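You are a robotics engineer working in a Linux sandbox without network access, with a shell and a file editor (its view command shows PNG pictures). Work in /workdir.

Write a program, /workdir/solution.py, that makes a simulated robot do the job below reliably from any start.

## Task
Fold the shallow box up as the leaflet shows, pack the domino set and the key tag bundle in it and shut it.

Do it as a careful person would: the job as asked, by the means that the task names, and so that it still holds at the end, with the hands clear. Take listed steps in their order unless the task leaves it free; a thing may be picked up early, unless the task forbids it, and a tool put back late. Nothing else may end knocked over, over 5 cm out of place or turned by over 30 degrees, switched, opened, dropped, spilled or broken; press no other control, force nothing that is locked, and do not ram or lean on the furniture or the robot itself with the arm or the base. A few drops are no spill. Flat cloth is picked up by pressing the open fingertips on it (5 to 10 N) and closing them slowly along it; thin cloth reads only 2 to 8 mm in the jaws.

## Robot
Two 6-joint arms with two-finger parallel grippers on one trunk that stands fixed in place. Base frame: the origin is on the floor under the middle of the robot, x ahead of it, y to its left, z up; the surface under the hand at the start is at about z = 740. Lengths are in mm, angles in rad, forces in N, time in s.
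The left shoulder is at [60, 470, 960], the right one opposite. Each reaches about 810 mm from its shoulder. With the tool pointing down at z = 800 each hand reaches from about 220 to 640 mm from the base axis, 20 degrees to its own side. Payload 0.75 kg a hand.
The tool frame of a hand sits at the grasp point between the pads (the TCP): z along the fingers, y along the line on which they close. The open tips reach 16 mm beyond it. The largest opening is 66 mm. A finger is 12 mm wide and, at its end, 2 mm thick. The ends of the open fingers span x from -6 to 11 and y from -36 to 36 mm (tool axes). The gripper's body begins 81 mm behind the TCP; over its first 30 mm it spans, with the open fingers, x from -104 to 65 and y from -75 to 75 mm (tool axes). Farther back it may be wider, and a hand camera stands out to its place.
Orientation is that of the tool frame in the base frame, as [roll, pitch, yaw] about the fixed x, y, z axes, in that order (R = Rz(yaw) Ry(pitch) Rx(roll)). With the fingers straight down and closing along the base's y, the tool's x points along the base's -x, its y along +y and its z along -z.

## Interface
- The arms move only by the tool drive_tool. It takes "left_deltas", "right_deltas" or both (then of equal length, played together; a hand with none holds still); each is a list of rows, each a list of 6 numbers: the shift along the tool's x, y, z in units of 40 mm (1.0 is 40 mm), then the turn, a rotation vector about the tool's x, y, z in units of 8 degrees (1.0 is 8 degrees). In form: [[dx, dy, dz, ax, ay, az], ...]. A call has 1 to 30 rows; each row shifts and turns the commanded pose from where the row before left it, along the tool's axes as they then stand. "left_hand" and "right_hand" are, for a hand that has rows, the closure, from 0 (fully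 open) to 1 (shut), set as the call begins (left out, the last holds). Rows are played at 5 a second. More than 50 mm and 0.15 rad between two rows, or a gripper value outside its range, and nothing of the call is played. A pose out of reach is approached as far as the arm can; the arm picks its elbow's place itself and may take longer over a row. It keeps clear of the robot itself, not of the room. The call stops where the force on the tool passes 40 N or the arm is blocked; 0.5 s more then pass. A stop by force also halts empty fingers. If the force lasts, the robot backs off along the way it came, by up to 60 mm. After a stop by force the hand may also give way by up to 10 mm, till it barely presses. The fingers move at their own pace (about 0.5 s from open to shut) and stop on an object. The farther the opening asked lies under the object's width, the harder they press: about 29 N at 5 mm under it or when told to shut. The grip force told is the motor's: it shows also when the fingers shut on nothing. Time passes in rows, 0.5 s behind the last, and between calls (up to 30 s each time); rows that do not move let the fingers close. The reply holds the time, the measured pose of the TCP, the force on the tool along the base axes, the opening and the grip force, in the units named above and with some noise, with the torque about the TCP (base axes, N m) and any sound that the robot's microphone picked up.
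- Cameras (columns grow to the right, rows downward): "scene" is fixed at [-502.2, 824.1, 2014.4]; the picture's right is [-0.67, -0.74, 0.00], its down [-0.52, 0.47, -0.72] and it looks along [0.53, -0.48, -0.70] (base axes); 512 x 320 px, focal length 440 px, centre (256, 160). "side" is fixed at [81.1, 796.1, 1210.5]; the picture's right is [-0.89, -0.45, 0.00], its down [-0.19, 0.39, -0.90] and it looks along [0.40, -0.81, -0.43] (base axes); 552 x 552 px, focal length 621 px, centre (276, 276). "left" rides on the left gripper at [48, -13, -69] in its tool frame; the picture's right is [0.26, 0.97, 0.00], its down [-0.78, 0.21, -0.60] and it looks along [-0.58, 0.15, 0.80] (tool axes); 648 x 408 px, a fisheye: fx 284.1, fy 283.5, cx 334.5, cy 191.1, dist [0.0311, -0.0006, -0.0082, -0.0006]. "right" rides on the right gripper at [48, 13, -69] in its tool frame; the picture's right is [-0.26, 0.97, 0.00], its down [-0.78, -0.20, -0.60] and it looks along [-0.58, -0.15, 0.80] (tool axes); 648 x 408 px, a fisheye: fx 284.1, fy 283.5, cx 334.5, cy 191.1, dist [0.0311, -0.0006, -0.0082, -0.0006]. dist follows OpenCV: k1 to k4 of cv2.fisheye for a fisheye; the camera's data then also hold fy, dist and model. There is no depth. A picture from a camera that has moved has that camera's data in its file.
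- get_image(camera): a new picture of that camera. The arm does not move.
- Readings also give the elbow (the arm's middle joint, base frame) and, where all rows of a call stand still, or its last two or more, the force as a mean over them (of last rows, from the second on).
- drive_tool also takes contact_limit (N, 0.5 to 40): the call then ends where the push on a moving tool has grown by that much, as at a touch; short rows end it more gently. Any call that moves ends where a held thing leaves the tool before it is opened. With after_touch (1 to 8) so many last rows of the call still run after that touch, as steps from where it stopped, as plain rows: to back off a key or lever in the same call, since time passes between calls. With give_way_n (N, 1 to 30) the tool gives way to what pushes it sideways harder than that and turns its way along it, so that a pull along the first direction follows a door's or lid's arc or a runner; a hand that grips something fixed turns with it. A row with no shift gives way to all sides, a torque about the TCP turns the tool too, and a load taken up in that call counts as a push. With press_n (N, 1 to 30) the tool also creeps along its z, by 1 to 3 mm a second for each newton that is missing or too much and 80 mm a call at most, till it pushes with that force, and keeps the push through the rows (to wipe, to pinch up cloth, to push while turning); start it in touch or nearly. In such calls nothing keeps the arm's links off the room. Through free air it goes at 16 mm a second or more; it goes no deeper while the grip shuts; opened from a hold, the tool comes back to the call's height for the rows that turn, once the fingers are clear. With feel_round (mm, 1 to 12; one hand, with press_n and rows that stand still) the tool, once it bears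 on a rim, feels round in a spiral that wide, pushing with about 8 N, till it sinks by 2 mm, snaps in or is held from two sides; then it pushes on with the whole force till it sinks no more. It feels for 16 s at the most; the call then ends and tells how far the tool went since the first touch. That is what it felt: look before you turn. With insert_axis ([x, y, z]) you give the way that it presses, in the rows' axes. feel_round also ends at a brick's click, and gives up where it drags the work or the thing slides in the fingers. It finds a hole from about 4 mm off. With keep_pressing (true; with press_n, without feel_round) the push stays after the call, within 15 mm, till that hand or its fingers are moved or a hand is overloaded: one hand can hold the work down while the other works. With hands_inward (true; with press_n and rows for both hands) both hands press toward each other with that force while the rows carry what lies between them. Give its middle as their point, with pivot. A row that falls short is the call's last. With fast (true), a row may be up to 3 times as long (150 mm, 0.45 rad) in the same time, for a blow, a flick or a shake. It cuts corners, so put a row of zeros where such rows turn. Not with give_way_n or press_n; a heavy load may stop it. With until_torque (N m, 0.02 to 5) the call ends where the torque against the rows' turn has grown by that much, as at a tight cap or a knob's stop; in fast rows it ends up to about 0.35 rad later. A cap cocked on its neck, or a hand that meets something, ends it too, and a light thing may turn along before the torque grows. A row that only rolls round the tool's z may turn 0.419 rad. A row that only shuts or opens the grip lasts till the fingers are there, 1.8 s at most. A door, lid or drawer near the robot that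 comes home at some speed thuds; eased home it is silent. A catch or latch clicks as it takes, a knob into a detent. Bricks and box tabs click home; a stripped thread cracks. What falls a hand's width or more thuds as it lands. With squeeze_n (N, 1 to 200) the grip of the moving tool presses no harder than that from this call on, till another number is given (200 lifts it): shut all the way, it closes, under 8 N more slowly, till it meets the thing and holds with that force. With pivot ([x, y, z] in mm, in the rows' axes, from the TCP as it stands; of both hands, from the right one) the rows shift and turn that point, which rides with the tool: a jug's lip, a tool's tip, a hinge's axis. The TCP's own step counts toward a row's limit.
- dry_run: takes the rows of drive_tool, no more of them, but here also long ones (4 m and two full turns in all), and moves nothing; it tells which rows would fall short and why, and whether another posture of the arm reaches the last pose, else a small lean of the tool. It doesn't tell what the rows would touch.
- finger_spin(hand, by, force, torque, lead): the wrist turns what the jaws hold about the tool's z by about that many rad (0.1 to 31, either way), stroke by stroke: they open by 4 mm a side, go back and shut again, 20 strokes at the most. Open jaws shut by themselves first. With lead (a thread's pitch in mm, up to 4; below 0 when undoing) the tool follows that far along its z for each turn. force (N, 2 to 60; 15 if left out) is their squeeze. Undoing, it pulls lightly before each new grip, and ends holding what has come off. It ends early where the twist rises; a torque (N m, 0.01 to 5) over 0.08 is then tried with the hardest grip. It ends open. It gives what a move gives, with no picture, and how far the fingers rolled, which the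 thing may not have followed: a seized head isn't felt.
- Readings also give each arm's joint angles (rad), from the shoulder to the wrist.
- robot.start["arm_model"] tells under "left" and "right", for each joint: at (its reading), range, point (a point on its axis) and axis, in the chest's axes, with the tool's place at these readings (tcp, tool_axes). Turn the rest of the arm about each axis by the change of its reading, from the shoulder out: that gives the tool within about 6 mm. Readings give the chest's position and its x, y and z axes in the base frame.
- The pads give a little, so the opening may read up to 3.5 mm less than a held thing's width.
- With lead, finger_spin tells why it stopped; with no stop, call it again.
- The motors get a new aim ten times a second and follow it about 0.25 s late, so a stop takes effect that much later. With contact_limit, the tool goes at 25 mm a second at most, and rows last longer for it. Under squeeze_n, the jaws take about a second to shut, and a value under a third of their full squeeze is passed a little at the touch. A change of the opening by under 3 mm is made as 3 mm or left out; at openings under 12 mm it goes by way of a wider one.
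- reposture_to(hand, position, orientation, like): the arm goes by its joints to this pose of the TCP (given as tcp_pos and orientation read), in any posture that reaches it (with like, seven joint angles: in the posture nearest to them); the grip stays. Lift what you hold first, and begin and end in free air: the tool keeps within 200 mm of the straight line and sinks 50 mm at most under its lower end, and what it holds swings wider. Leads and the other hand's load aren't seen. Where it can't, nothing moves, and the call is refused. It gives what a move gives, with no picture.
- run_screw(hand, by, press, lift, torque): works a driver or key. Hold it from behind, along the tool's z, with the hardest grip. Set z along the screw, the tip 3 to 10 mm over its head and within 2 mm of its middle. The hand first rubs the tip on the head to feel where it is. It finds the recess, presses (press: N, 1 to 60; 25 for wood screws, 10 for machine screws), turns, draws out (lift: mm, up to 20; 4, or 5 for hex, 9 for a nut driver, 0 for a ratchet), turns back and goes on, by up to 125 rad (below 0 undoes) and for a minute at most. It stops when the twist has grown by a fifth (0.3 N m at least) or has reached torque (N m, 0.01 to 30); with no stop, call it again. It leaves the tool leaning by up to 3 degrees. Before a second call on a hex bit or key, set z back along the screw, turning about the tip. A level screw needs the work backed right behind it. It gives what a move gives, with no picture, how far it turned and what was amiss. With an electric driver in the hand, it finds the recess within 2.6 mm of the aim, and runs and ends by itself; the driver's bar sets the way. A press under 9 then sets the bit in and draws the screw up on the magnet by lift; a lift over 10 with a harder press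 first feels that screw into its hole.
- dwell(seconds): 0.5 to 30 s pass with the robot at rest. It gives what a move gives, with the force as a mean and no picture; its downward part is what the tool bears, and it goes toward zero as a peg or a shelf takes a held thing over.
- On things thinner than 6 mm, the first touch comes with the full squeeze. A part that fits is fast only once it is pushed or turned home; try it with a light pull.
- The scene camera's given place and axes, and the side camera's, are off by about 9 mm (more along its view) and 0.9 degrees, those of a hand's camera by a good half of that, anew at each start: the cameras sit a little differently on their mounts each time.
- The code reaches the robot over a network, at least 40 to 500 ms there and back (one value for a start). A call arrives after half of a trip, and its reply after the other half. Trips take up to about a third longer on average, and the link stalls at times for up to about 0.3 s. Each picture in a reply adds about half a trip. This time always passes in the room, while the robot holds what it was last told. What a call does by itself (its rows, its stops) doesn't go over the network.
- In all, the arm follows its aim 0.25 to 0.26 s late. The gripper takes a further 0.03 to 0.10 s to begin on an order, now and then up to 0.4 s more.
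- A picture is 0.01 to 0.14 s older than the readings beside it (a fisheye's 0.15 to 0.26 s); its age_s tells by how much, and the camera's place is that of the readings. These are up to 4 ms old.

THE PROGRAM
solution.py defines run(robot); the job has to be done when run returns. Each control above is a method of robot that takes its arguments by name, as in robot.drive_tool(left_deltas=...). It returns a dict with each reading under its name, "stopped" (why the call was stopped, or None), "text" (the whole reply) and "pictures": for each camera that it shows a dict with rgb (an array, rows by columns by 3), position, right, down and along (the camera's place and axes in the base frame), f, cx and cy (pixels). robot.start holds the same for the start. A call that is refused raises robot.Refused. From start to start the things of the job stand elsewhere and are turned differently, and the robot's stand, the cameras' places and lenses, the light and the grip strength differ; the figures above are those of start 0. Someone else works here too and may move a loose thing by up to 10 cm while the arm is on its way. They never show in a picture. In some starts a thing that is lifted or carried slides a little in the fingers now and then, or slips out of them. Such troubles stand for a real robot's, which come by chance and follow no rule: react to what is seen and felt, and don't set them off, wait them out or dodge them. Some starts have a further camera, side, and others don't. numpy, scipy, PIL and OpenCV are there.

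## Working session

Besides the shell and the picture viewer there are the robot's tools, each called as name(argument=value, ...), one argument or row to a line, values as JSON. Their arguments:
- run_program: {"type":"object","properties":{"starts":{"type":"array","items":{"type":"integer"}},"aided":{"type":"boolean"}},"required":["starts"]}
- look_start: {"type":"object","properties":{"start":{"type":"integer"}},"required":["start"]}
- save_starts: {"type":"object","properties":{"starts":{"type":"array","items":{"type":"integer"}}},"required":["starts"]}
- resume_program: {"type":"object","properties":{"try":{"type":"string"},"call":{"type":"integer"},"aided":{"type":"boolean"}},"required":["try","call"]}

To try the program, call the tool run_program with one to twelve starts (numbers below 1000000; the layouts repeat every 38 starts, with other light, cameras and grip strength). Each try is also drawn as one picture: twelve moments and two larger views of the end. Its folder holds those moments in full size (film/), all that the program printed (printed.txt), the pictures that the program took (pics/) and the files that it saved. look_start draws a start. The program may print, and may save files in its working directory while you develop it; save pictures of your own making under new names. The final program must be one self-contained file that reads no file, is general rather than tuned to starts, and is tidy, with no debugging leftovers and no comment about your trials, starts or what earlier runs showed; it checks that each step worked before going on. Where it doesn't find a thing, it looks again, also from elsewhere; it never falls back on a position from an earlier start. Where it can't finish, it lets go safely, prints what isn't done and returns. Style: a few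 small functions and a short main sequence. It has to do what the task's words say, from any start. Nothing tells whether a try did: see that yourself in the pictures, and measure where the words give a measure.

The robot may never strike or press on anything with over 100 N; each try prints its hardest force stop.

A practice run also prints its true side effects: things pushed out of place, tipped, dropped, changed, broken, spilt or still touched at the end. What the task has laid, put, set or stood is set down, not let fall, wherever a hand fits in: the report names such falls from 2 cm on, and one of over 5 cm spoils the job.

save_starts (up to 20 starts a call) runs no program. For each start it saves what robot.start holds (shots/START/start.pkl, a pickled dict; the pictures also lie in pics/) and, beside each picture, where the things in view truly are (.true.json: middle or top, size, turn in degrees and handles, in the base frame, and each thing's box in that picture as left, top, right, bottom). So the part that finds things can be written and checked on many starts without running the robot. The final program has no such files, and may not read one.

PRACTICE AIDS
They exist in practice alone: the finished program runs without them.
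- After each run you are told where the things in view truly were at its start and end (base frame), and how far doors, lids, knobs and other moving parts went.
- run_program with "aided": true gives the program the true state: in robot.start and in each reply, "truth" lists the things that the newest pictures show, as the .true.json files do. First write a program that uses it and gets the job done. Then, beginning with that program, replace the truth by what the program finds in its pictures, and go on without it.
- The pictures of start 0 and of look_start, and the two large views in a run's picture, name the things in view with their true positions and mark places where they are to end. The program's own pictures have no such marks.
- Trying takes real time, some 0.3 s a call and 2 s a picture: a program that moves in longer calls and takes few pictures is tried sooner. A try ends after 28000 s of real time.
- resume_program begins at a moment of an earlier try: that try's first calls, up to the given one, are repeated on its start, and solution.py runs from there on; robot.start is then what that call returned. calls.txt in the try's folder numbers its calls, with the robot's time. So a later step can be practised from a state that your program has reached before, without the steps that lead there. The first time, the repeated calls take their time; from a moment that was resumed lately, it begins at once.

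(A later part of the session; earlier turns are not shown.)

```bash
cd /workdir; cat src/core.py
```

```text
"""Fold a mailer box up from its flat blank, pack two things in it and shut it.

Lengths are in mm, angles in degrees (joints in rad), forces in N. The box's frame has u across it, v towards
the lid and z up from the table. All is planned with the lid on the robot's left; where it lies on the right,
the world is mirrored and the hands swap roles.
"""
from collections import namedtuple
from contextlib import suppress
from itertools import product

import cv2
import numpy as np
from scipy.spatial.transform import Rotation

TABLE = 740.0
U, V, Z = np.eye(3)


class Failed(Exception):
    """A step did not work."""


def check(condition, trouble):
    if not condition:
        raise Failed(trouble)


# ---------------------------------------------------------------- geometry

def vec(*values):
    return np.array(values, float)


def turn(axis, degrees=1.0):
    return cv2.Rodrigues(np.radians(degrees) * np.asarray(axis, float))[0]


def rotvec(R):
    return Rotation.from_matrix(R).as_rotvec()


def unit(v):
    return v / np.maximum(np.linalg.norm(v, axis=-1, keepdims=True), 1e-9)


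def tool(yaw=0, tilt=0, towards=0):
    """Fingers down, closing along v turned by yaw, then tilted to point towards a heading."""
    return turn(turn(Z, towards) @ -V, tilt) @ turn(Z, yaw) @ np.diag([-1.0, 1.0, -1.0])


def tip(y=0.0):
    """A fingertip in tool axes, y from the middle of the jaws."""
    return vec(2.5, y, 16)


def finger(R, direction, width):
    """Of a hand's two fingertips, the one that lies towards a direction."""
    return tip(np.sign(R[:, 1] @ direction) * width / 2)


# The point `at` of the tool goes to p with orientation R and pushes with F. None keeps the last R or at.
Way = namedtuple('Way', 'p R at F')


class Frame:
    """A place on the table, or on a floor that lies on it."""

    def __init__(self, x=0.0, y=0.0, yaw=0.0, floor=0.0):
        self.pose, self.height = vec(x, y, yaw), TABLE + floor

    @classmethod
    def through(cls, point, place, yaw):
        """The frame with a yaw that has one of its points at a place."""
        return cls(*(place - turn(Z, yaw) @ point)[:2], yaw)

    @property
    def axes(self):
        return turn(Z, self.pose[2])

    def world(self, p):
        return np.asarray(p, float) @ self.axes.T + [*self.pose[:2], self.height]

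    def local(self, p):
        return (p - vec(*self.pose[:2], self.height)) @ self.axes

    def way(self, p, R=None, at=None, F=(0, 0, 0)):
        return Way(self.world(p), None if R is None else self.axes @ R, at, self.axes @ F)


# ---------------------------------------------------------------- arms

UPPER_ARM, FOREARM, HAND, ELBOW_BEND = 305.9, 300.0, 199.8, 0.1974
LOWEST, HIGHEST = vec(-3.05, -1.81, 0.035, -3.05, -1.83, -3.05), vec(3.05, 1.22, 3.1, 3.05, 2.19, 3.05)
STIFFNESS = vec(46, 300, 280, 25, 200, 15) * 1000      # N mm per rad
FRICTION = vec(2.6, 12.8, 6.5, 3.5, 3.8, 2) / 1000     # rad that a joint trails its command
FLANGE = np.array([[0, 0, 1.0], [0, 1, 0], [-1, 0, 0]])
OPEN = 66


def spin(axis, rad):
    return cv2.Rodrigues(rad * axis)[0]


class Arm:
    """One arm. It plans in true joint angles and makes up for their offsets, sag, friction and give."""

    def __init__(self, rig, side):
        self.rig, self.side = rig, side
        self.name = 'left' if side * rig.mirror[1] > 0 else 'right'
        self.shoulder = vec(60, 470 * side, 960)
        self.errors = np.zeros(15)      # joint offsets, the camera's shift and turn on its mount, the shoulder's shift
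        start, M = rig.robot.start, rig.mirror
        R, camera = Rotation.from_euler('xyz', start[self.name + '_orientation']).as_matrix(), start['pictures'][self.name]
        self.mount = (M * ((np.array(camera['position']) - start[self.name + '_tcp_pos']) @ R),
                      M[:, None] * (R.T @ np.array([camera['right'], camera['down'], camera['along']]).T))
        self.at = tip()
        self.resync()
        self.sent = self.holding(self.aim)

    def chain(self, q):
        """The tool's position and orientation, and a point on each joint's axis with its direction."""
        s, R = -self.side, spin(Z, -self.side * q[0])
        elbow = self.shoulder + R @ spin(V, q[1] + ELBOW_BEND) @ Z * UPPER_ARM
        fore = R @ spin(V, q[1] + q[2] - np.pi / 2) @ spin(U, s * q[3])
        wrist, hand = elbow + fore[:, 0] * FOREARM, fore @ spin(V, q[4]) @ spin(U, s * q[5])
        axes = [s * Z, R[:, 1], R[:, 1], s * fore[:, 0], fore[:, 1], s * hand[:, 0]]
        points = [self.shoulder, self.shoulder, elbow, wrist, wrist, wrist]
        return wrist + hand[:, 0] * HAND, hand @ FLANGE, np.array(points), np.array(axes)

    def solve(self, p, R):
        """The joint angles for a tool pose, or None."""
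        s, w = -self.side, p - R[:, 2] * HAND - self.shoulder - self.errors[12:]
        d = np.linalg.norm(w)
        if not 150 < d < UPPER_ARM + FOREARM - 2:
            return None
        q0 = s * np.arctan2(w[1], w[0])
        q1 = np.arccos(w[2] / d) - np.arccos((UPPER_ARM ** 2 + d * d - FOREARM ** 2) / (2 * UPPER_ARM * d)) - ELBOW_BEND
        q2 = np.arccos((d * d - UPPER_ARM ** 2 - FOREARM ** 2) / (2 * UPPER_ARM * FOREARM)) + ELBOW_BEND
        M = (spin(Z, s * q0) @ spin(V, q1 + q2 - np.pi / 2)).T @ R @ FLANGE.T
        q = vec(q0, q1, q2, s * np.arctan2(M[1, 0], -M[2, 0]), np.arccos(np.clip(M[0, 0], -1, 1)),
                s * np.arctan2(M[0, 1], M[0, 2]))
        return q if np.all((LOWEST < q - self.offsets) & (q - self.offsets < HIGHEST)) else None

    def sag(self, q):
        """What the command must exceed the joint angles by to carry the arm's weight."""
        _, R, points, axes = self.chain(q)
        masses = [(0.75, points[3] + R[:, 2] * 90), (0.7, points[2:4].mean(0)), (0.8, points[1:3].mean(0))]
        shoulder, elbow = (sum(m * np.cross(p - points[j], Z) @ axes[j] for m, p in masses[:4 - j]) for j in (1, 2))
        return vec(0, 31.4 * shoulder, 21.6 * elbow, 0, 0, 0) / 1e6

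    @property
    def other(self):
        return self.rig.arms[self.side < 0]

    @property
    def offsets(self):
        return np.radians(self.errors[:6])

    @property
    def joints(self):
        return np.delete(self.rig.reading[self.name + '_joint angles'], 2)

    @property
    def width(self):
        return self.rig.reading[self.name + '_width']

    @property
    def force(self):
        return self.rig.mirror * self.rig.reading[self.name + '_force']

    @property
    def torque(self):
        return 1000 * self.rig.axial * self.rig.reading[self.name + '_ft_torque']

    def target(self, at=None):
        return self.goal[0] + self.goal[1] @ (self.at if at is None else at)

    def where(self, at=None):
        p, R = self.chain(self.joints + self.offsets)[:2]
        return p + R @ (self.at if at is None else at) + self.errors[12:]

    def camera(self, joints):
        p, R = self.chain(joints + self.offsets)[:2]
        return p + R @ (self.mount[0] + self.errors[6:9]) + self.errors[12:], R @ turn(self.errors[9:12]) @ self.mount[1]

    def resync(self, q=None):
        """Plan on from the joint angles q, else from where the arm stands."""
        self.aim = self.joints + self.offsets if q is None else q
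        p, R = self.chain(self.aim)[:2]
        self.goal, self.push, self.slack = (p + self.errors[12:], R), np.zeros(3), np.zeros(6)

    def holding(self, q):
        """The commanded pose that keeps the arm at the joint angles q."""
        return self.chain(q - self.offsets + self.sag(q))[:2]

    def reaches(self, way):
        p = way.p - way.R @ way.at
        return all(self.solve(p + margin * unit(p - self.shoulder), way.R) is not None for margin in (0, 12))

    def jump(self, way):
        """Go through free air by the joints."""
        q, M = self.solve(way.p - way.R @ way.at, way.R), self.rig.mirror
        check(q is not None, f'the {self.name} hand cannot reach {way.p.round()}')
        p, R = self.holding(q)
        angles = Rotation.from_matrix(M[:, None] * R * M).as_euler('xyz')
        stop = self.rig.call('reposture_to', hand=self.name, position=(M * p).tolist(), orientation=angles.tolist(),
                             like=np.insert(q - self.offsets, 2, 0).tolist())
        check(not stop, stop)
        self.at, self.sent = way.at, (p, R)
        self.resync(q)

    def command(self, point, R, push):
        """The pose to send so that the tool's point comes there and pushes that hard."""
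        q = self.solve(point - R @ self.at, R)
        check(q is not None and abs(q - self.aim).max() < 0.8, f'the {self.name} hand cannot reach {point.round()}')
        _, _, points, axes = self.chain(q)
        aim = q + np.cross(axes, point - points) @ push / STIFFNESS
        self.slack, self.aim = np.clip(self.slack + (aim - self.aim) / 0.002, -1, 1), aim
        return self.chain(aim - self.offsets + self.sag(q) + self.slack * FRICTION)[:2]

    def go(self, *ways, grip=None, squeeze=None, step=30, swing=6, hold=0):
        """Go straight from way to way, by at most step mm and swing degrees a row, then rest for hold rows."""
        poses = []
        for way in ways:
            (p, R), self.at = self.goal, self.at if way.at is None else way.at
            start, twist = p + R @ self.at, np.zeros(3) if way.R is None else rotvec(R.T @ way.R)
            n = int(max(np.linalg.norm(way.p - start) / step, np.degrees(np.linalg.norm(twist)) / swing) * 0.999) + 1
            poses += [self.command(start + f * (way.p - start), R @ spin(twist, f), self.push + f * (way.F - self.push))
                      for f in np.arange(1, n + 1) / n]
            R = R @ spin(twist, 1)
            self.goal, self.push = (way.p - R @ self.at, R), way.F
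        options = {} if grip is None else {self.name + '_hand': float(np.clip(1 - grip / OPEN, 0, 1))}
        if squeeze:
            options['squeeze_n'] = squeeze
        poses = poses or [self.sent]
        self.play(poses + poses[-1:] * hold, options)

    def play(self, poses, options):
        """Send poses as rows. Card that slips off the fingers stops a call; then both arms take up their aims again."""
        while poses:
            rows, done, M, A, other = [], [], self.rig.mirror, self.rig.axial, self.other.sent
            for (p0, R0), (p1, R1) in zip([self.sent] + poses, poses):
                shift, twist = (p1 - p0) @ R0, rotvec(R0.T @ R1)
                n = int(max(np.linalg.norm(shift) / 48, np.linalg.norm(twist) / 0.145)) + 1
                if len(rows) + n > 30:
                    break
                rows += [[*M * (shift @ spin(twist, i / n)) / 40 / n, *A * np.degrees(twist) / 8 / n] for i in range(n)]
                done.append(len(rows))
            stop = self.rig.call('drive_tool', **{self.name + '_deltas': np.array(rows).tolist()}, **options)
            if not stop:
                self.sent, poses = poses[len(done) - 1], poses[len(done):]
                continue
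            check('left the tool' in stop, stop)
            poses = poses[min(np.searchsorted(done, int(stop.split()[3])), len(done) - 1):]
            self.other.play([other], {})

    def bear(self, F):
        """Push with F from where the fingertip has come to rest, so that no error of place adds to the force."""
        self.go(Way(self.where(), None, None, F), hold=1)

    def press(self, way, force):
        """Feel down for the card at a way's point and bear on it."""
        self.go(way._replace(p=way.p + 10 * Z))
        for height in range(4, -13, -2):
            self.go(way._replace(p=way.p + height * Z))
            if self.force[2] > 12 or self.where()[2] > self.target()[2] + 5:
                return self.bear(-force * Z)
        raise Failed('the card is not where it was expected')

    def lower(self, way, distance):
        """Feel down the last stretch to a way's point. Tells how far over it the hand comes to rest."""
        for above in range(distance, -1, -4):
            self.go(way._replace(p=way.p + above * Z))
            if self.force[2] > 9 and self.where()[2] > self.target()[2] + 2.5:
                break
        return self.where()[2] - way.p[2]

    def rise(self, height):
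        """Ease off and go straight up to a height over the table."""
        p = self.target()
        if p[2] < TABLE + height - 1 or self.push.any():
            self.go(*(Way(vec(*p[:2], z), None, None, np.zeros(3)) for z in (p[2], max(p[2], TABLE + height))))

    def hover(self, way, grip, height=90):
        """Go over a way's point through free air, and set the jaws there."""
        self.rise(min(height, 110))
        self.jump(Way(vec(*way.p[:2], TABLE + height), way.R, way.at, np.zeros(3)))
        self.go(grip=grip, squeeze=200)


class Rig:
    """The robot, seen as it is or in a mirror. One arm works at the box's front and one at its back."""

    def __init__(self, robot):
        self.robot, self.reading, self.clicks = robot, robot.start, 0
        self.edge, self.views = 380, []      # x of the table's front edge, and the pictures that map the table
        self.things = {}                     # where the things to be packed were last seen
        self.face(1)

    def face(self, sign):
        self.mirror, self.axial = vec(1, sign, 1), vec(sign, 1, sign)
        self.front, self.back = self.arms = Arm(self, -1), Arm(self, 1)

    def over_table(self, points):
        """Which points lie over the part of the table that is worked on."""
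        return (points[..., 0] > self.edge + 4) & (points[..., 0] < 610) & (abs(points[..., 1]) < 480)

    def call(self, control, **arguments):
        try:
            self.reading = getattr(self.robot, control)(**arguments)
        except self.robot.Refused as refusal:
            return f'refused: {refusal}'
        self.clicks += sum(line.count('click') for line in self.reading['text'].split('\n') if line.startswith('heard'))
        for arm in self.arms if self.reading['stopped'] else ():
            arm.sent = arm.holding(arm.joints + arm.offsets)
        return self.reading['stopped']

    def wait(self, seconds):
        self.call('dwell', seconds=seconds)
```

```bash
cd /workdir; cat src/skills.py
```

```text
# ---------------------------------------------------------------- working the card

class Hinge:
    """A crease as a hand works it: a point on it, the way its flap points when flat, and the flap's length."""

    def __init__(self, u, v, outward, length, z=CARD / 2):
        self.origin, self.outward, self.length, self.axis = vec(u, v, z), outward, length, np.cross(outward, Z)

    def turn(self, angle):
        return turn(self.axis, angle)

    def along(self, angle):
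        return self.turn(angle) @ self.outward

    def point(self, r, angle, outside=0.0):
        return self.origin + r * self.along(angle) + outside * self.along(angle - 90)

    def angle(self, p):
        """How far the flap is folded if p lies on its outer face."""
        across, up = (p - self.origin) @ -self.outward, p[2] - self.origin[2]
        return 180 - np.degrees(np.arctan2(up, across) - np.arcsin(1.5 / max(np.hypot(up, across), 2)))


CREASES = {'inner': Hinge(0, -138.4, -V, 47.1), 'flap': Hinge(0, 284.6, V, 40.4),
           **{('side', s): Hinge(76.5 * s, -58, s * U, 49.8) for s in (1, -1)},
           **{('wing', s): Hinge(72 * s, 235, s * U, 41.3) for s in (1, -1)}}


def corner_towards(R, direction):
    """The end of the shut fingertips' edge that lies towards a direction."""
    return vec(8 if R[:, 0] @ direction > 0 else -5, 0, 16)


def pin(arm, box, force=21):
    """Pin the base or the lid to the table with shut fingers, the hand leaning out of the other one's way."""
    u, v, towards = (0, 64, -90) if arm is arm.rig.back else (-15, 155, 80)
    way = box.way((u, v, CARD), tool(0, 40, towards), tip())
    if arm.push[2] > 1 - force or np.linalg.norm(arm.where() - way.p) > 12:
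        rest(arm.other)
        arm.hover(way, grip=0)
        arm.press(way, force)


def prise(arm, box, hinge, yaw):
    """Break a flat crease: one fingertip pins the card behind it, the other takes the flap's edge and tips it up.

    Both tips hold by friction alone, and the outer one only if it reaches right down to the table."""
    length, inward, anchor = hinge.length, -hinge.outward, hinge.point(-10, 0, -1.5)
    width, lean, p = length + 16, -5.0, anchor.copy()

    def way(F):
        return box.way(p, hinge.turn(lean) @ tool(yaw), finger(tool(yaw), inward, width + 2), F)

    def bear(push=0, weight=22, **jaws):
        arm.go(way(push * inward - (weight + 2) * Z), swing=2, **jaws)
        p[2] -= np.clip(weight - arm.force[2], -10, 5) / 10
        trace(f'{arm.width - length:.1f}/{arm.force[2]:.0f}' if jaws else f'{arm.torque @ box.axes @ hinge.axis / -arm.force[2]:.0f}')

    def rock(step):
        """Lean until the weight is on the inner tip or, leaning back, on the outer one."""
        nonlocal lean
        while -7 < lean < 1 and np.sign(step) * arm.torque @ box.axes @ hinge.axis > -12 * arm.force[2]:
            lean += step
            bear()
    arm.hover(way(0 * Z), grip=width)
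    arm.press(way(0 * Z), 20)
    p = box.local(arm.target())
    rock(0.35)
    p[:2], width = anchor[:2], length + 9
    bear(grip=length - 4, squeeze=10, hold=6)
    width = arm.width
    bear(grip=width + 1, hold=3)
    rock(-0.3)
    bear(4, 23, grip=width - 4, squeeze=10, hold=5)
    width, p[:2] = arm.width, box.local(arm.where(finger(tool(yaw), inward, arm.width + 2)))[:2]
    trace(f'b{(hinge.origin - p) @ hinge.outward:.1f} |')
    for lean, squeeze, weight in ((3, 9, 25), (9, 10, 26), (14, 10, 27), (19, 10, 27), (24, 10, 27), (30, 9, 26),
                                  (38, 8, 24), (45, 7, 22)):
        before = arm.width
        bear(4, weight, grip=length - 3.5, squeeze=squeeze)
        held = arm.width > before - 3.3
        if not held or arm.width < length - 2.8:
            break
    else:
        arm.rig.wait(3)
    dbg(f'prise {lean}', arm)
    lean, p = min(lean, 24), box.local(arm.where())
    arm.go(Way(arm.where(), None, None, -15 * Z), grip=width + 3, hold=2)
    arm.go(way(-8 * Z), squeeze=200, hold=1)
    arm.rise(80)
    return held


def sweep(arm, box, hinge, end):
    """Lift a broken flap by its edge with shut fingers, push it over to an angle and hold it there to set."""
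    length, (yaw, tilt, stiffness) = hinge.length, (0, 0, 1) if end > 140 else (90, 20, 0.5)
    at, hard = corner_towards(tool(yaw), -hinge.outward), end > 160      # the ears make a side hard to press down

    def way(angle, down=0):
        R = hinge.turn(-tilt * np.clip((150 - angle) / 60, 0, 1)) @ tool(yaw)
        torque, depth = (22 + angle) * stiffness, np.interp(angle, (0, 30, 110, 140), (8, 11, 9, 3 if hard else 10))
        if angle < 100 - tilt:
            pull = torque / length * hinge.along(angle + 90) - 3 * np.cos(np.radians(angle)) * hinge.along(angle)
            return box.way(hinge.point(length, angle, 1.5) + depth * hinge.turn(10) @ R[:, 2], R, at, pull)
        pull = torque / (length - depth) * hinge.along(angle + 90)
        return box.way(hinge.point(length - depth, angle, 1.5), R, at, pull + down * hinge.along(255))
    first = box.local(way(18).p)
    first[2] = max(first[2], 6)
    start = first + 8 * hinge.outward
    arm.hover(way(18)._replace(p=box.world(start)), grip=0)
    arm.go(box.way(start + 12 * Z))
    arm.go(box.way(start), box.way(first), *map(way, np.linspace(24, min(end, 150), (min(end, 150) - 18) // 6)), step=8, hold=1)
    for down in range(4, 25, 4) if hard else [0]:
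        arm.go(way(end, down), step=5, hold=1)
        trace(f'{hinge.angle(box.local(arm.where())):.0f}/{arm.force[2]:.0f}')
        if hinge.angle(box.local(arm.where())) > end - 4 or arm.force[2] > 30:
            break
    arm.rig.wait(10)
    reached = hinge.angle(box.local(arm.where())) > end - 12
    dbg('swept', arm)
    arm.go(*(box.way(hinge.point(length - 6, angle, 1.5), F=(angle - 90) / 20 * hinge.along(angle + 90))
             for angle in np.linspace(end - 10, 95, 5)),
           box.way(hinge.point(length - 6, min(76, end * 0.5), 3)), box.way(hinge.point(length + 45, min(84, end * 0.55), 8)))
    return reached


def twist_ear(arm, box, s):
    """Pinch a front ear and twist it well past square, keeping its side upright."""
    def way(angle, side=91, height=21):
        lean, twist = turn(V, s * (90 - side)), turn(Z, -s * angle)
        return box.way(vec(76.5 * s, -78.2, 1.5) + lean @ (twist @ (-36 * V) + height * Z), lean @ twist @ tool(90 * s), tip())
    start = max(-25, box.angles['front ear', s])
    arm.hover(way(start, 94), grip=58)
    arm.go(way(start, 94))
    arm.go(grip=0, hold=2)
    dbg('ear', arm)
    check(1 < arm.width < 6, 'the ear is not between the fingers')
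    arm.go(*map(way, np.linspace(start, 152, 24)), swing=8, hold=1)
    arm.rig.wait(8)
    dbg('twisted', arm)
    arm.go(*map(way, np.linspace(152, 90, 9)), swing=8)
    arm.go(way(90), way(90), way(90, height=80), grip=22)


FRONT = Hinge(0, -81.6, -V, 49.9)


def on_inner_wall(r, wall, top, inner):
    """A point on the inner wall's outer face; its angle and that of the wall's top count from the front wall."""
    return FRONT.point(49.9, wall) + 6.9 * FRONT.along(wall + top) + FRONT.point(r, wall + inner, 1.5) - FRONT.origin


def lift_front(arm, box, width):
    """Raise the front wall by the inner wall's edge, the jaws opening on the way."""
    def way(wall, width=0):
        inner = min(15 + 0.67 * wall, 42)
        tilt, depth = np.interp(wall + inner, (15, 88, 132), (-30, -25, 0)), np.interp(wall, (0, 30, 90), (6, 12, 16))
        R = FRONT.turn(tilt) @ tool()
        at_edge = on_inner_wall(47.1, wall, inner / 2, inner) + depth * FRONT.along(tilt - 63) + 2 * FRONT.along(tilt)
        on_face = on_inner_wall(47.1 - depth, wall, inner / 2, inner) + 2 * FRONT.along(wall + inner - 90)
        pull = (0.5 + wall / 60) * FRONT.along(wall + 90) - 2 * np.cos(np.radians(wall)) * FRONT.along(wall)
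        blend = np.clip((wall + inner - tilt - 117) / 10, 0, 1)
        return box.way(at_edge + blend * (on_face - at_edge), R, finger(R, V, width), pull)
    start = box.local(way(0).p) - 8 * V
    arm.hover(way(0)._replace(p=box.world(start)), grip=0)
    arm.go(box.way(start + 10 * Z))
    arm.go(box.way(start), way(0), step=5)
    arm.go(*map(way, range(3, 61, 3)))
    arm.go(*(way(wall, width) for wall in range(63, 91, 3)), grip=width)


def roll_top(arm, box):
    """Roll the wall's top over the ears, pressing close to its crease so that this is the one that gives."""
    lift_front(arm, box, 20)
    dbg('wall up', arm)
    inner, outer = (finger(tool(), side, 20) for side in (V, -V))
    arm.go(*(box.way(on_inner_wall(32, 90, 16, angle), FRONT.turn(1.25 * (45 - angle)) @ tool(), inner,
                     4 * FRONT.along(angle + 180)) for angle in (50, 55, 60, 65)), hold=1)
    for top, angle, tilt, F in ((20, 65, -33, (0, 5, -11)), (45, 90, -22, (0, 4, -11)), (70, 115, -10, (0, 2, -9)),
                                (92, 132, 0, (0, 1, -7))):
        arm.go(box.way(on_inner_wall(11, 90, top, angle), FRONT.turn(tilt) @ tool(), outer, F), step=3, swing=4, hold=1)
    arm.rig.wait(8)
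    dbg('rolled', arm)
    arm.go(box.way(on_inner_wall(11, 90, 60, 95)), box.way((0, -85, 110)), step=12)


def tuck_inner_wall(arm, box):
    """Stand the front wall up with one finger, fold the inner wall down with the other and pinch them together."""
    def way(p, tilt, width, F=(0, 0, 0)):
        return box.way(p, FRONT.turn(tilt) @ tool(), finger(tool(), -V, width), F)
    start = FRONT.point(40, 40, 5)
    arm.hover(way(start - 55 * V, -40, OPEN), grip=OPEN)
    arm.go(way(start, -40, OPEN))
    arm.go(*(way(FRONT.point(40, wall, 1.5), -40, OPEN, max(0, wall - 50) / 10 * FRONT.along(wall + 90))
             for wall in range(45, 91, 9)), hold=1)
    for width, tilt, z, down in ((55, -40, 41, 0), (45, -32, 41, 0), (42, -14, 37, 2), (38, 0, 32, 2), (33, 0, 20, 4),
                                 (33, 0, 9, 3), (25, 0, 9, 1), (17, 0, 9, 1)):
        arm.go(way((0, -83.1, z), tilt, width, (0, 1, -down)), grip=width, swing=4, step=5, hold=1)
    dbg('deep', arm)
    arm.go(way((0, -78.5, 9), 0, 0), grip=0, hold=3)
    dbg('pinched', arm)
    check(arm.width < 12, 'the inner wall does not fold down')
    for width, squeeze in ((0, 12), (10.5, 200), (0, 6)):      # the tabs find their slots as the pinch eases
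        arm.go(Way(arm.where() - 1.5 * Z, None, None, -6 * Z), grip=width, squeeze=squeeze, hold=5)
        if arm.rig.clicks:
            break
    arm.bear(0 * Z)
    arm.go(way((0, -78.5, 9), 0, 0), grip=24, squeeze=200, hold=1)
    arm.go(grip=40)
    arm.rise(100)


def press_top(arm, box):
    """Press the front wall's top until the tabs are home in their slots."""
    p = vec(0, -76.5, 53)
    arm.hover(box.way(p, tool(90), tip()), grip=0)
    arm.go(box.way(p + 8 * Z), box.way(p), step=8)
    for force in (6, 13, 20):
        arm.go(box.way(p - force / 8 * Z, F=-force * Z), hold=2)
    dbg('pressed', arm)
    arm.rise(100)


def clamp_front(arm, box):
    """Hold the box by its front wall."""
    p = vec(0, -78, 26)
    arm.hover(box.way(p, tool(), tip()), grip=36)
    arm.go(box.way(p))
    arm.go(grip=0, hold=3)
    dbg('clamp', arm)
    check(4 < arm.width < 14, 'the front wall is not between the fingers')
    arm.go(box.way(p, F=-10 * Z))


def unclamp(arm, box):
    arm.go(box.way((0, -78, 28)), grip=30, hold=2)
    arm.rise(90)


def push_ear(arm, box, s):
    """Push a back ear round by its top edge, well past square."""
    hinge, R, at = vec(76.5 * s, 78.2, 49), tool(90, 18, -55), vec(2.5, 0, 2)

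    def way(angle, force=0):
        along, ahead = turn(Z, s * angle) @ V, turn(Z, s * (angle + 90)) @ V
        return box.way(hinge + 36 * along - 10 * ahead, R, at, force * ahead)
    arm.hover(way(-66), grip=0, height=110)
    arm.go(way(-66))
    arm.go(*(way(angle, np.clip((angle + 50) / 25, 0, 2)) for angle in range(-56, 165, 10)), way(166, 3), hold=1)
    arm.rig.wait(9)
    dbg('pushed', arm)
    arm.go(*(way(angle, (angle - 90) / 35) for angle in range(150, 80, -15)), way(85))
    arm.rise(120)


# ---------------------------------------------------------------- the lid

BACK = Hinge(0, 81.6, V, 202)      # the back wall and the lid, taken as one flap
LID = Hinge(0, 81.6, V, 152.8, z=51.7)      # the lid on the upright back wall, shut at 180 degrees


def break_back(arm, box):
    """Lift the lid by its flap far enough for it to stay off the table."""
    def way(angle, lead=0, r=18):
        flap = angle + 66 + lead
        return box.way(BACK.point(203, angle) + r * BACK.along(flap), BACK.turn(flap - 90) @ tool(), tip())
    arm.hover(way(0, r=90), grip=36)
    arm.go(way(0))
    arm.go(grip=0, hold=2)
    check(1 < arm.width < 6, 'the flap is not between the fingers')
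    arm.go(*(way(angle, angle / 8) for angle in range(4, 49, 4)))
    arm.rig.wait(6)
    dbg('lifted', arm)
    arm.go(*(way(angle, angle / 8) for angle in (40, 33, 27, 20, 14)))
    arm.go(way(14, 2), way(14, 2), way(14, 2, 70), grip=30)


def swing_lid(rig, box):
    """Raise the back wall and swing the lid most of the way over, while the front hand keeps the box from sliding."""
    R = BACK.turn(-42) @ tool(90)
    at = corner_towards(R, -V)

    def rising(angle):
        depth, blend = np.interp(angle, (7, 50, 70), (20, 22, 35)), np.clip((angle - 60) / 10, 0, 1)
        at_edge, on_face = BACK.point(202, angle) + depth * BACK.along(-116), BACK.point(202 - depth, angle, 1.5)
        pull = 0.7 * BACK.along(angle + 90) - np.cos(np.radians(angle)) * BACK.along(angle)
        return box.way(at_edge + blend * (on_face - at_edge), R, at, pull)

    def falling(angle):
        r = 117 - 1.3 * max(0, angle - 25)
        return box.way(LID.point(r, 90 + angle, 1.5), R, at, 82 / r * LID.along(200 + 0.6 * angle))
    start = box.local(rising(12).p) + 35 * V
    rig.back.go(box.way(box.local(rig.back.where()) + vec(0, 40, 10)), box.way(start + vec(0, 15, 60), R, at),
                box.way(start), grip=0, swing=8)
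    rig.back.go(*map(rising, range(12, 61, 3)))
    dbg('60', rig.back)
    unclamp(rig.front, box)
    rig.front.go(box.way((0, -135, 80), tool(0, 48, 90)))
    rig.front.go(box.way((0, -110, 30)), box.way((0, -86, 30)), grip=0)
    rig.back.go(*map(rising, range(63, 91, 3)))
    rig.back.go(*map(falling, range(5, 66, 5)))
    dbg('65', rig.back, rig.front)
    check(rig.back.where()[2] - rig.back.target()[2] < 15, 'a wing has caught on a side')
    rig.front.go(box.way((0, -145, 40)), box.way((0, -150, 110)))


def tuck_flap(rig, box):
    """Cup the lid's front corner between the jaws, bend the flap in behind the front wall and lower the lid."""
    front, back, width = rig.front, rig.back, 58
    upper, lower = (finger(tool(), side, width) for side in (V, -V))

    def cup(gap, flap, outside=0, inward=0):
        p = LID.point(152.8, 180 - gap) + 24 * LID.along(180 - gap + flap) + (1.5 + outside) * LID.along(90 - gap + flap)
        tilt = np.degrees(np.arcsin((LID.point(0, 180 - gap, 1.5) - p) @ LID.along(90 - gap) / width)) - gap
        return box.way(p + inward * V, LID.turn(tilt) @ tool(), lower, -0.4 * Z)
    first = cup(20, 64, outside=8)
    front.go(first._replace(p=first.p + 35 * Z, F=np.zeros(3)), first, grip=width)
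    dbg('cup', front, back)
    back.go(box.way(box.local(back.where()) + vec(0, 10, 20)), *map(box.way, ((0, 105, 70), (0, 100, 32), (0, 85, 32))))
    back.go(box.way((0, 84, 32), F=-1.8 * V))
    inward = 5
    front.go(cup(20, 75, inward=1), cup(19, 92, inward=3), cup(18, 106, inward=inward), step=3, hold=1)
    for _ in range(6):
        short = box.local(back.where())[1] - 83.1 + box.local(cup(18, 106).p)[1] - box.local(front.where())[1]
        dbg(f'push {short:.1f}', front, back)
        if short < 1.2:
            break
        inward += 1.5 * short
        front.go(cup(18, 106, inward=inward), step=3, hold=1)
    front.go(cup(14, 106, inward=inward), cup(11, 105, inward=inward), step=3, hold=1)
    dbg('in', front, back)
    back.go(box.way((0, 84, 32), F=-0.5 * V))
    front.go(box.way(LID.point(124, 170, 1.5), None, upper, -0.5 * Z), step=4)
    dbg('free', front, back)
    for force in (1, 2, 3, 4, 5.5, 7, 9):
        front.go(box.way(LID.point(124, 180, 1.5), F=-force * Z), step=4, hold=1)
        dbg(f'press {force}', front)
        if box.local(front.where())[2] < 52.5:
            break
    rig.wait(8)
    back.go(box.way((0, 95, 35)), box.way((0, 200, 150)))
    front.go(box.way(LID.point(124, 180, 8)), box.way((0, -60, 120)))
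```

```bash
cd /workdir; cat src/main.py
```

```text
# ---------------------------------------------------------------- moving things

def stations(rig):
    """Where the box is to lie for its front, for its lid and for packing, so that all is in reach.

    The flaps on the near side lie either well on the table or well over its edge, where no finger catches on it."""
    x = np.clip(402, rig.edge + 86, rig.edge + 96) if rig.edge > 290 else max(410, rig.edge + 150)
    beyond = max(0, x - 400)
    return vec(x, -85 - 1.5 * beyond, 0), vec(x, -85 + 0.75 * beyond, 0), vec(400 + 0.9 * beyond, -20 + 0.3 * beyond, 0)


def touch(arm, box, end, force):
    """Press on the hand's end of the box, at a point that it can follow until the box lies at `end`."""
    leans = ((0, 25, 70), (0, 40, 55), (-40, 40, 55), (45, 25, 90))
    spots = (205, 245, 270) if arm.side > 0 else (-20, -50, -105)
    for v, (u, tilt, towards) in product(spots if box.angles['front'] else spots[::-1], leans):
        p, R = vec(u, v, CARD), tool(0, tilt, -arm.side * towards)
        points = [frame.world(p) for frame in (box, end)]
        if all(arm.rig.over_table(q - 12 * U) and arm.reaches(Way(q + z * Z, R, tip(), None)) for q in points for z in (0, 90)):
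            way = Way(points[0], R, tip(), 0 * Z)
            arm.hover(way, grip=0)
            arm.press(way, force)
            return p
    raise Failed('the box is out of reach')


def slide(arm, points, weight, pull):
    """Draw the card along with the pressing fingertip, which gives a little and bears less as the arm draws in."""
    flat, height = vec(1, 1, 0), arm.target() * Z
    headings = unit(np.diff([arm.target(), *points], axis=0) * flat)
    weight *= 1 + 0.2 * headings[0] @ unit((arm.shoulder - points[0]) * flat)
    arm.go(Way(arm.target(), None, None, pull * headings[0] - weight * Z),
           *(Way(p * flat + height + 2 * heading, None, None, pull * heading - weight * Z) for p, heading in zip(points, headings)),
           step=10)
    trace(f'w{weight:.0f} F{I(arm.force)} e{I((points[-1] - arm.where())[:2])}')
    arm.bear(-4 * Z)
    arm.rise(90)


def drag(rig, box, point, goal):
    """Turn the box square about a fingertip of the front hand, then slide a point of it to a goal with that hand."""
    yaw = box.pose[2] if abs(box.pose[2]) < 2.5 else -np.sign(box.pose[2])
    end = Frame.through(point, goal, yaw)
    p = touch(rig.front, box, end, 8)
    if yaw != box.pose[2]:
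        frames = [Frame.through(p, rig.front.where(), angle) for angle in np.linspace(box.pose[2], yaw, 7)]
        box.pose = frames[0].pose
        q = touch(rig.back, box, frames[-1], 16)
        slide(rig.back, [frame.world(q) for frame in frames[1:]], 20, 7)
        rest(rig.back)
    rig.front.bear(-16 * Z)
    slide(rig.front, [end.world(p)], 18, 4)
    box.pose = end.pose


def place(rig, box, station, arm):
    """Bring the box to one of its stations; what counts is the end that is worked on there."""
    point = (-58, 235, 0)[station] * V
    goal = Frame(*stations(rig)[station]).world(point)
    for _ in range(4):
        locate(arm, box)
        if np.all(abs(box.world(point) - goal) < (7, 10, 1)) and abs(box.pose[2]) < 4.5:
            return
        rest(*rig.arms)
        drag(rig, box, point, goal)
        rest(arm.other)
    raise Failed('the box does not slide into place')


def holds(arm, name):
    return abs(arm.width - THINGS[name][1:]).min() < 6


def pick_up(arm, name, place, R):
    """Take a thing across its width and lift it."""
    arm.hover(place.way(12 * Z, R, tip()), grip=min(OPEN, THINGS[name][1] + 18))
    check(arm.lower(place.way(12 * Z), 20) < 6, f'the fingers do not pass the {name}')
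    arm.go(grip=0, hold=3)
    dbg('grasp', arm)
    check(holds(arm, name), f'the {name} is not between the fingers')
    arm.rise(90)


def put_down(arm, name, place, R):
    """Carry the thing in the hand to a place and let go of it once it stands."""
    arm.go(place.way(90 * Z, R), swing=8, hold=1)
    check(holds(arm, name), f'the {name} has slipped out of the hand')
    check(arm.lower(place.way(10 * Z), 56) < 16, f'something lies under the {name}')
    dbg('down', arm)
    arm.go(grip=arm.width + 7, hold=2)
    arm.rise(100)


def move_thing(rig, name, source, goal):
    """Move a thing from one place to another; where that fails, it is put back."""
    arm = arm_for(rig, source)
    R = grasp_tool(arm, source)
    pick_up(arm, name, source, R)
    try:
        put_down(arm, name, goal, R)
        rig.things[name] = goal
    except Failed:
        arm.resync()
        if holds(arm, name):
            arm.rise(90)
            put_down(arm, name, source, R)
        raise


# ---------------------------------------------------------------- the steps

def free_table(rig, box):
    """The part of the table that neither the box nor the hands will pass over."""
    first, _, last = stations(rig)
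    seen = cv2.morphologyEx(np.uint8(table_map(rig)), cv2.MORPH_OPEN, np.ones((9, 9)))
    table, (x, y, _) = cv2.fillConvexPoly(seen, cv2.convexHull(cv2.findNonZero(seen)), 1), ROOM.points().T
    busy = np.uint8((abs(x - first[0]) < 150) & (y > first[1] - 235) & (y < last[1] + 360)).T
    for f in np.linspace(0, 1, 10):
        busy |= Box(*box.pose + f * (first - box.pose)).silhouette(vec(0, 0, 1e7), ROOM)
    return table & ~cv2.dilate(busy, np.ones((9, 9)))


def lay_ready(rig, box, name):
    """See that a thing to be packed lies out of the way and in easy reach."""
    free, (length, width, _), source = free_table(rig, box), THINGS[name], find_thing(rig, box, name)
    arm = arm_for(rig, source)
    outline = source.world([(u * length / 2, v * width / 2, 0) for u in (-1, 0, 1) for v in (-1, 1)])
    column, row = np.int32(ROOM.pixels(outline, vec(0, 0, 1e7))).T
    dbg(f'{name} {source.pose} {free[row, column]}')
    if not free[row, column].all() or not np.allclose(grasp_tool(arm, source), GRASP):
        spots = ROOM.points()[cv2.erode(free, np.ones((39, 21))) > 0]
        spot = spots[np.linalg.norm(spots - vec(440, 430 * arm.side, TABLE), axis=1).argmin()]
        move_thing(rig, name, source, Frame(*spot[:2]))
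    rest(arm)


def loosen(rig, box, name):
    """Break a flap's crease so that the flap stands off the table."""
    hinge = CREASES[name]
    arm = rig.arms[int(hinge.origin[1] > 0)]
    place(rig, box, int(arm is rig.back), arm)
    box.expected = {name: 10}
    if prise(arm, box, hinge, -90 * arm.side * abs(hinge.outward[0])):
        box.angles[name], box.expected[name] = 15, 25
    locate(arm, box)
    check(box.angles[name] > 14.5, 'the flap slipped off the finger')
    box.loose.add(name)


def raise_flap(rig, box, name):
    """Fold a side, a wing or the lid's flap so far over that it stays up."""
    hinge = CREASES[name]
    arm = rig.arms[int(hinge.origin[1] > 0)]
    end, least = (108, 50) if name == 'flap' else (160, 88)
    ears = [('front ear', name[1]), ('back ear', name[1])] if arm is rig.front else []
    if name not in box.loose:
        loosen(rig, box, name)
    locate(arm, box)
    pin(arm.other, box)
    box.expected = {name: 0.6 * end, **dict.fromkeys(ears, -45)}
    reached = sweep(arm, box, hinge, end + 3 * bool(ears))
    locate(arm, box)
    if box.angles[name] < 35:
        box.loose.remove(name)
        box.angles.update(dict.fromkeys(ears, 0))
    check(reached and box.angles[name] > least, 'the flap does not stay up')


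def fold_front_ear(rig, box, s):
    locate(rig.front, box)
    pin(rig.back, box)
    box.expected = {('side', s): 90, ('front ear', s): 87}
    twist_ear(rig.front, box, s)
    locate(rig.front, box)
    check(box.angles['front ear', s] > 65, 'the ear does not stay in')


def roll_front(rig, box):
    locate(rig.front, box)
    pin(rig.back, box)
    box.expected = {'front': 52, 'top': 54, 'inner': 22}
    roll_top(rig.front, box)
    locate(rig.front, box)
    check(box.angles['front'] > 35 and box.angles['top'] + box.angles['inner'] > 50, 'the front wall is not rolled over')


def lock_front(rig, box):
    locate(rig.front, box)
    pin(rig.back, box)
    box.expected = {'front': 90, 'top': 90, 'inner': 90}
    if box.angles['front'] < 80 or not rig.clicks:
        tuck_inner_wall(rig.front, box)
    dbg('tucked')
    press_top(rig.front, box)
    locate(rig.front, box)
    check(box.angles['front'] > 80 and rig.clicks, 'the tabs are not in their slots')
    box.angles.update(front=90, top=90, inner=90)


def fold_back_ear(rig, box, s):
    place(rig, box, 2, rig.back)
    clamp_front(rig.front, box)
    box.expected = {('back ear', s): 103}
    push_ear(rig.back, box, s)
    unclamp(rig.front, box)
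    locate(rig.back, box)
    check(box.angles['back ear', s] > 80, 'the ear does not stay in')


def pack(rig, box, name):
    """Lay a thing across the box, where it leaves room for the other one and for the lid's wings and flap."""
    width, in_front = THINGS[name][1], name == min(THINGS, key=lambda thing: rig.things[thing].pose[1])
    slot = vec(0, width / 2 - 46.5 if in_front else 54 - width / 2, CARD)
    place(rig, box, 2, rig.back)
    for _ in range(4):
        rest(*rig.arms)
        source = find_thing(rig, box, name)
        error = np.r_[(box.local(source.world(0 * Z)) - slot)[:2], (source.pose[2] - box.pose[2] + 90) % 180 - 90]
        dbg(f'{name} off {error}')
        if np.all(abs(error) < (5, 7, 6)):
            return rest(*rig.arms)
        move_thing(rig, name, source, Frame(*box.world(slot)[:2], box.pose[2], CARD))
    raise Failed(f'the {name} does not lie in its place')


def shut_lid(rig, box):
    place(rig, box, 2, rig.back)
    clamp_front(rig.front, box)
    box.expected = {'back': 88, 'lid': 92}
    if box.angles['back'] < 25:
        break_back(rig.back, box)
    swing_lid(rig, box)
    tuck_flap(rig, box)
    rest(*rig.arms)
    rig.wait(10)
    locate(rig.front, box)
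    check(box.angles['back'] + box.angles['lid'] > 172, 'the lid does not stay shut')


STEPS = [
    *((f'lay the {name} ready', lay_ready, name) for name in THINGS),
    *(('break the creases of the tray', loosen, name) for name in (('side', 1), ('side', -1), 'inner')),
    *(('raise the sides', raise_flap, ('side', s)) for s in (1, -1)),
    *(('fold the front ears in', fold_front_ear, s) for s in (1, -1)),
    ('roll the front wall over', roll_front),
    ('lock the front wall', lock_front),
    *(('break the creases of the lid', loosen, name) for name in (('wing', 1), ('wing', -1), 'flap')),
    *(('raise the wings and the flap', raise_flap, name) for name in (('wing', 1), ('wing', -1), 'flap')),
    *(('fold the back ears in', fold_back_ear, s) for s in (1, -1)),
    *((f'pack the {name}', pack, name) for name in THINGS),
    ('shut the lid', shut_lid)]


# ---------------------------------------------------------------- the whole job

def let_go(rig):
    """Ease off, open the fingers a little and take both hands away."""
    for arm in rig.arms:
        arm.resync()
    for arm in rig.arms:
        with suppress(Failed):
            arm.go(grip=arm.width + 12 * (arm.width > 1), squeeze=200, hold=3)
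            rest(arm)


def attempt(rig, step, *arguments, tries=8):
    """Do a step, again if need be."""
    for _ in range(tries):
        try:
            return step(rig, *arguments)
        except (Failed, ValueError, cv2.error) as trouble:
            reason = trouble
            dbg(f'RETRY {trouble}', *rig.arms)
            let_go(rig)
    raise Failed(reason)


def run(robot):
    rig, done = Rig(robot), 0
    try:
        box = attempt(rig, survey, tries=2)
        for done, (_, step, *arguments) in enumerate(STEPS):
            attempt(rig, step, box, *arguments)
    except Failed as trouble:
        print(f'Stopped: {trouble}. Not done:', ', '.join(dict.fromkeys(step[0] for step in STEPS[done:])))
    else:
        rest(*rig.arms)
        print('The box is folded, packed and shut.')
```

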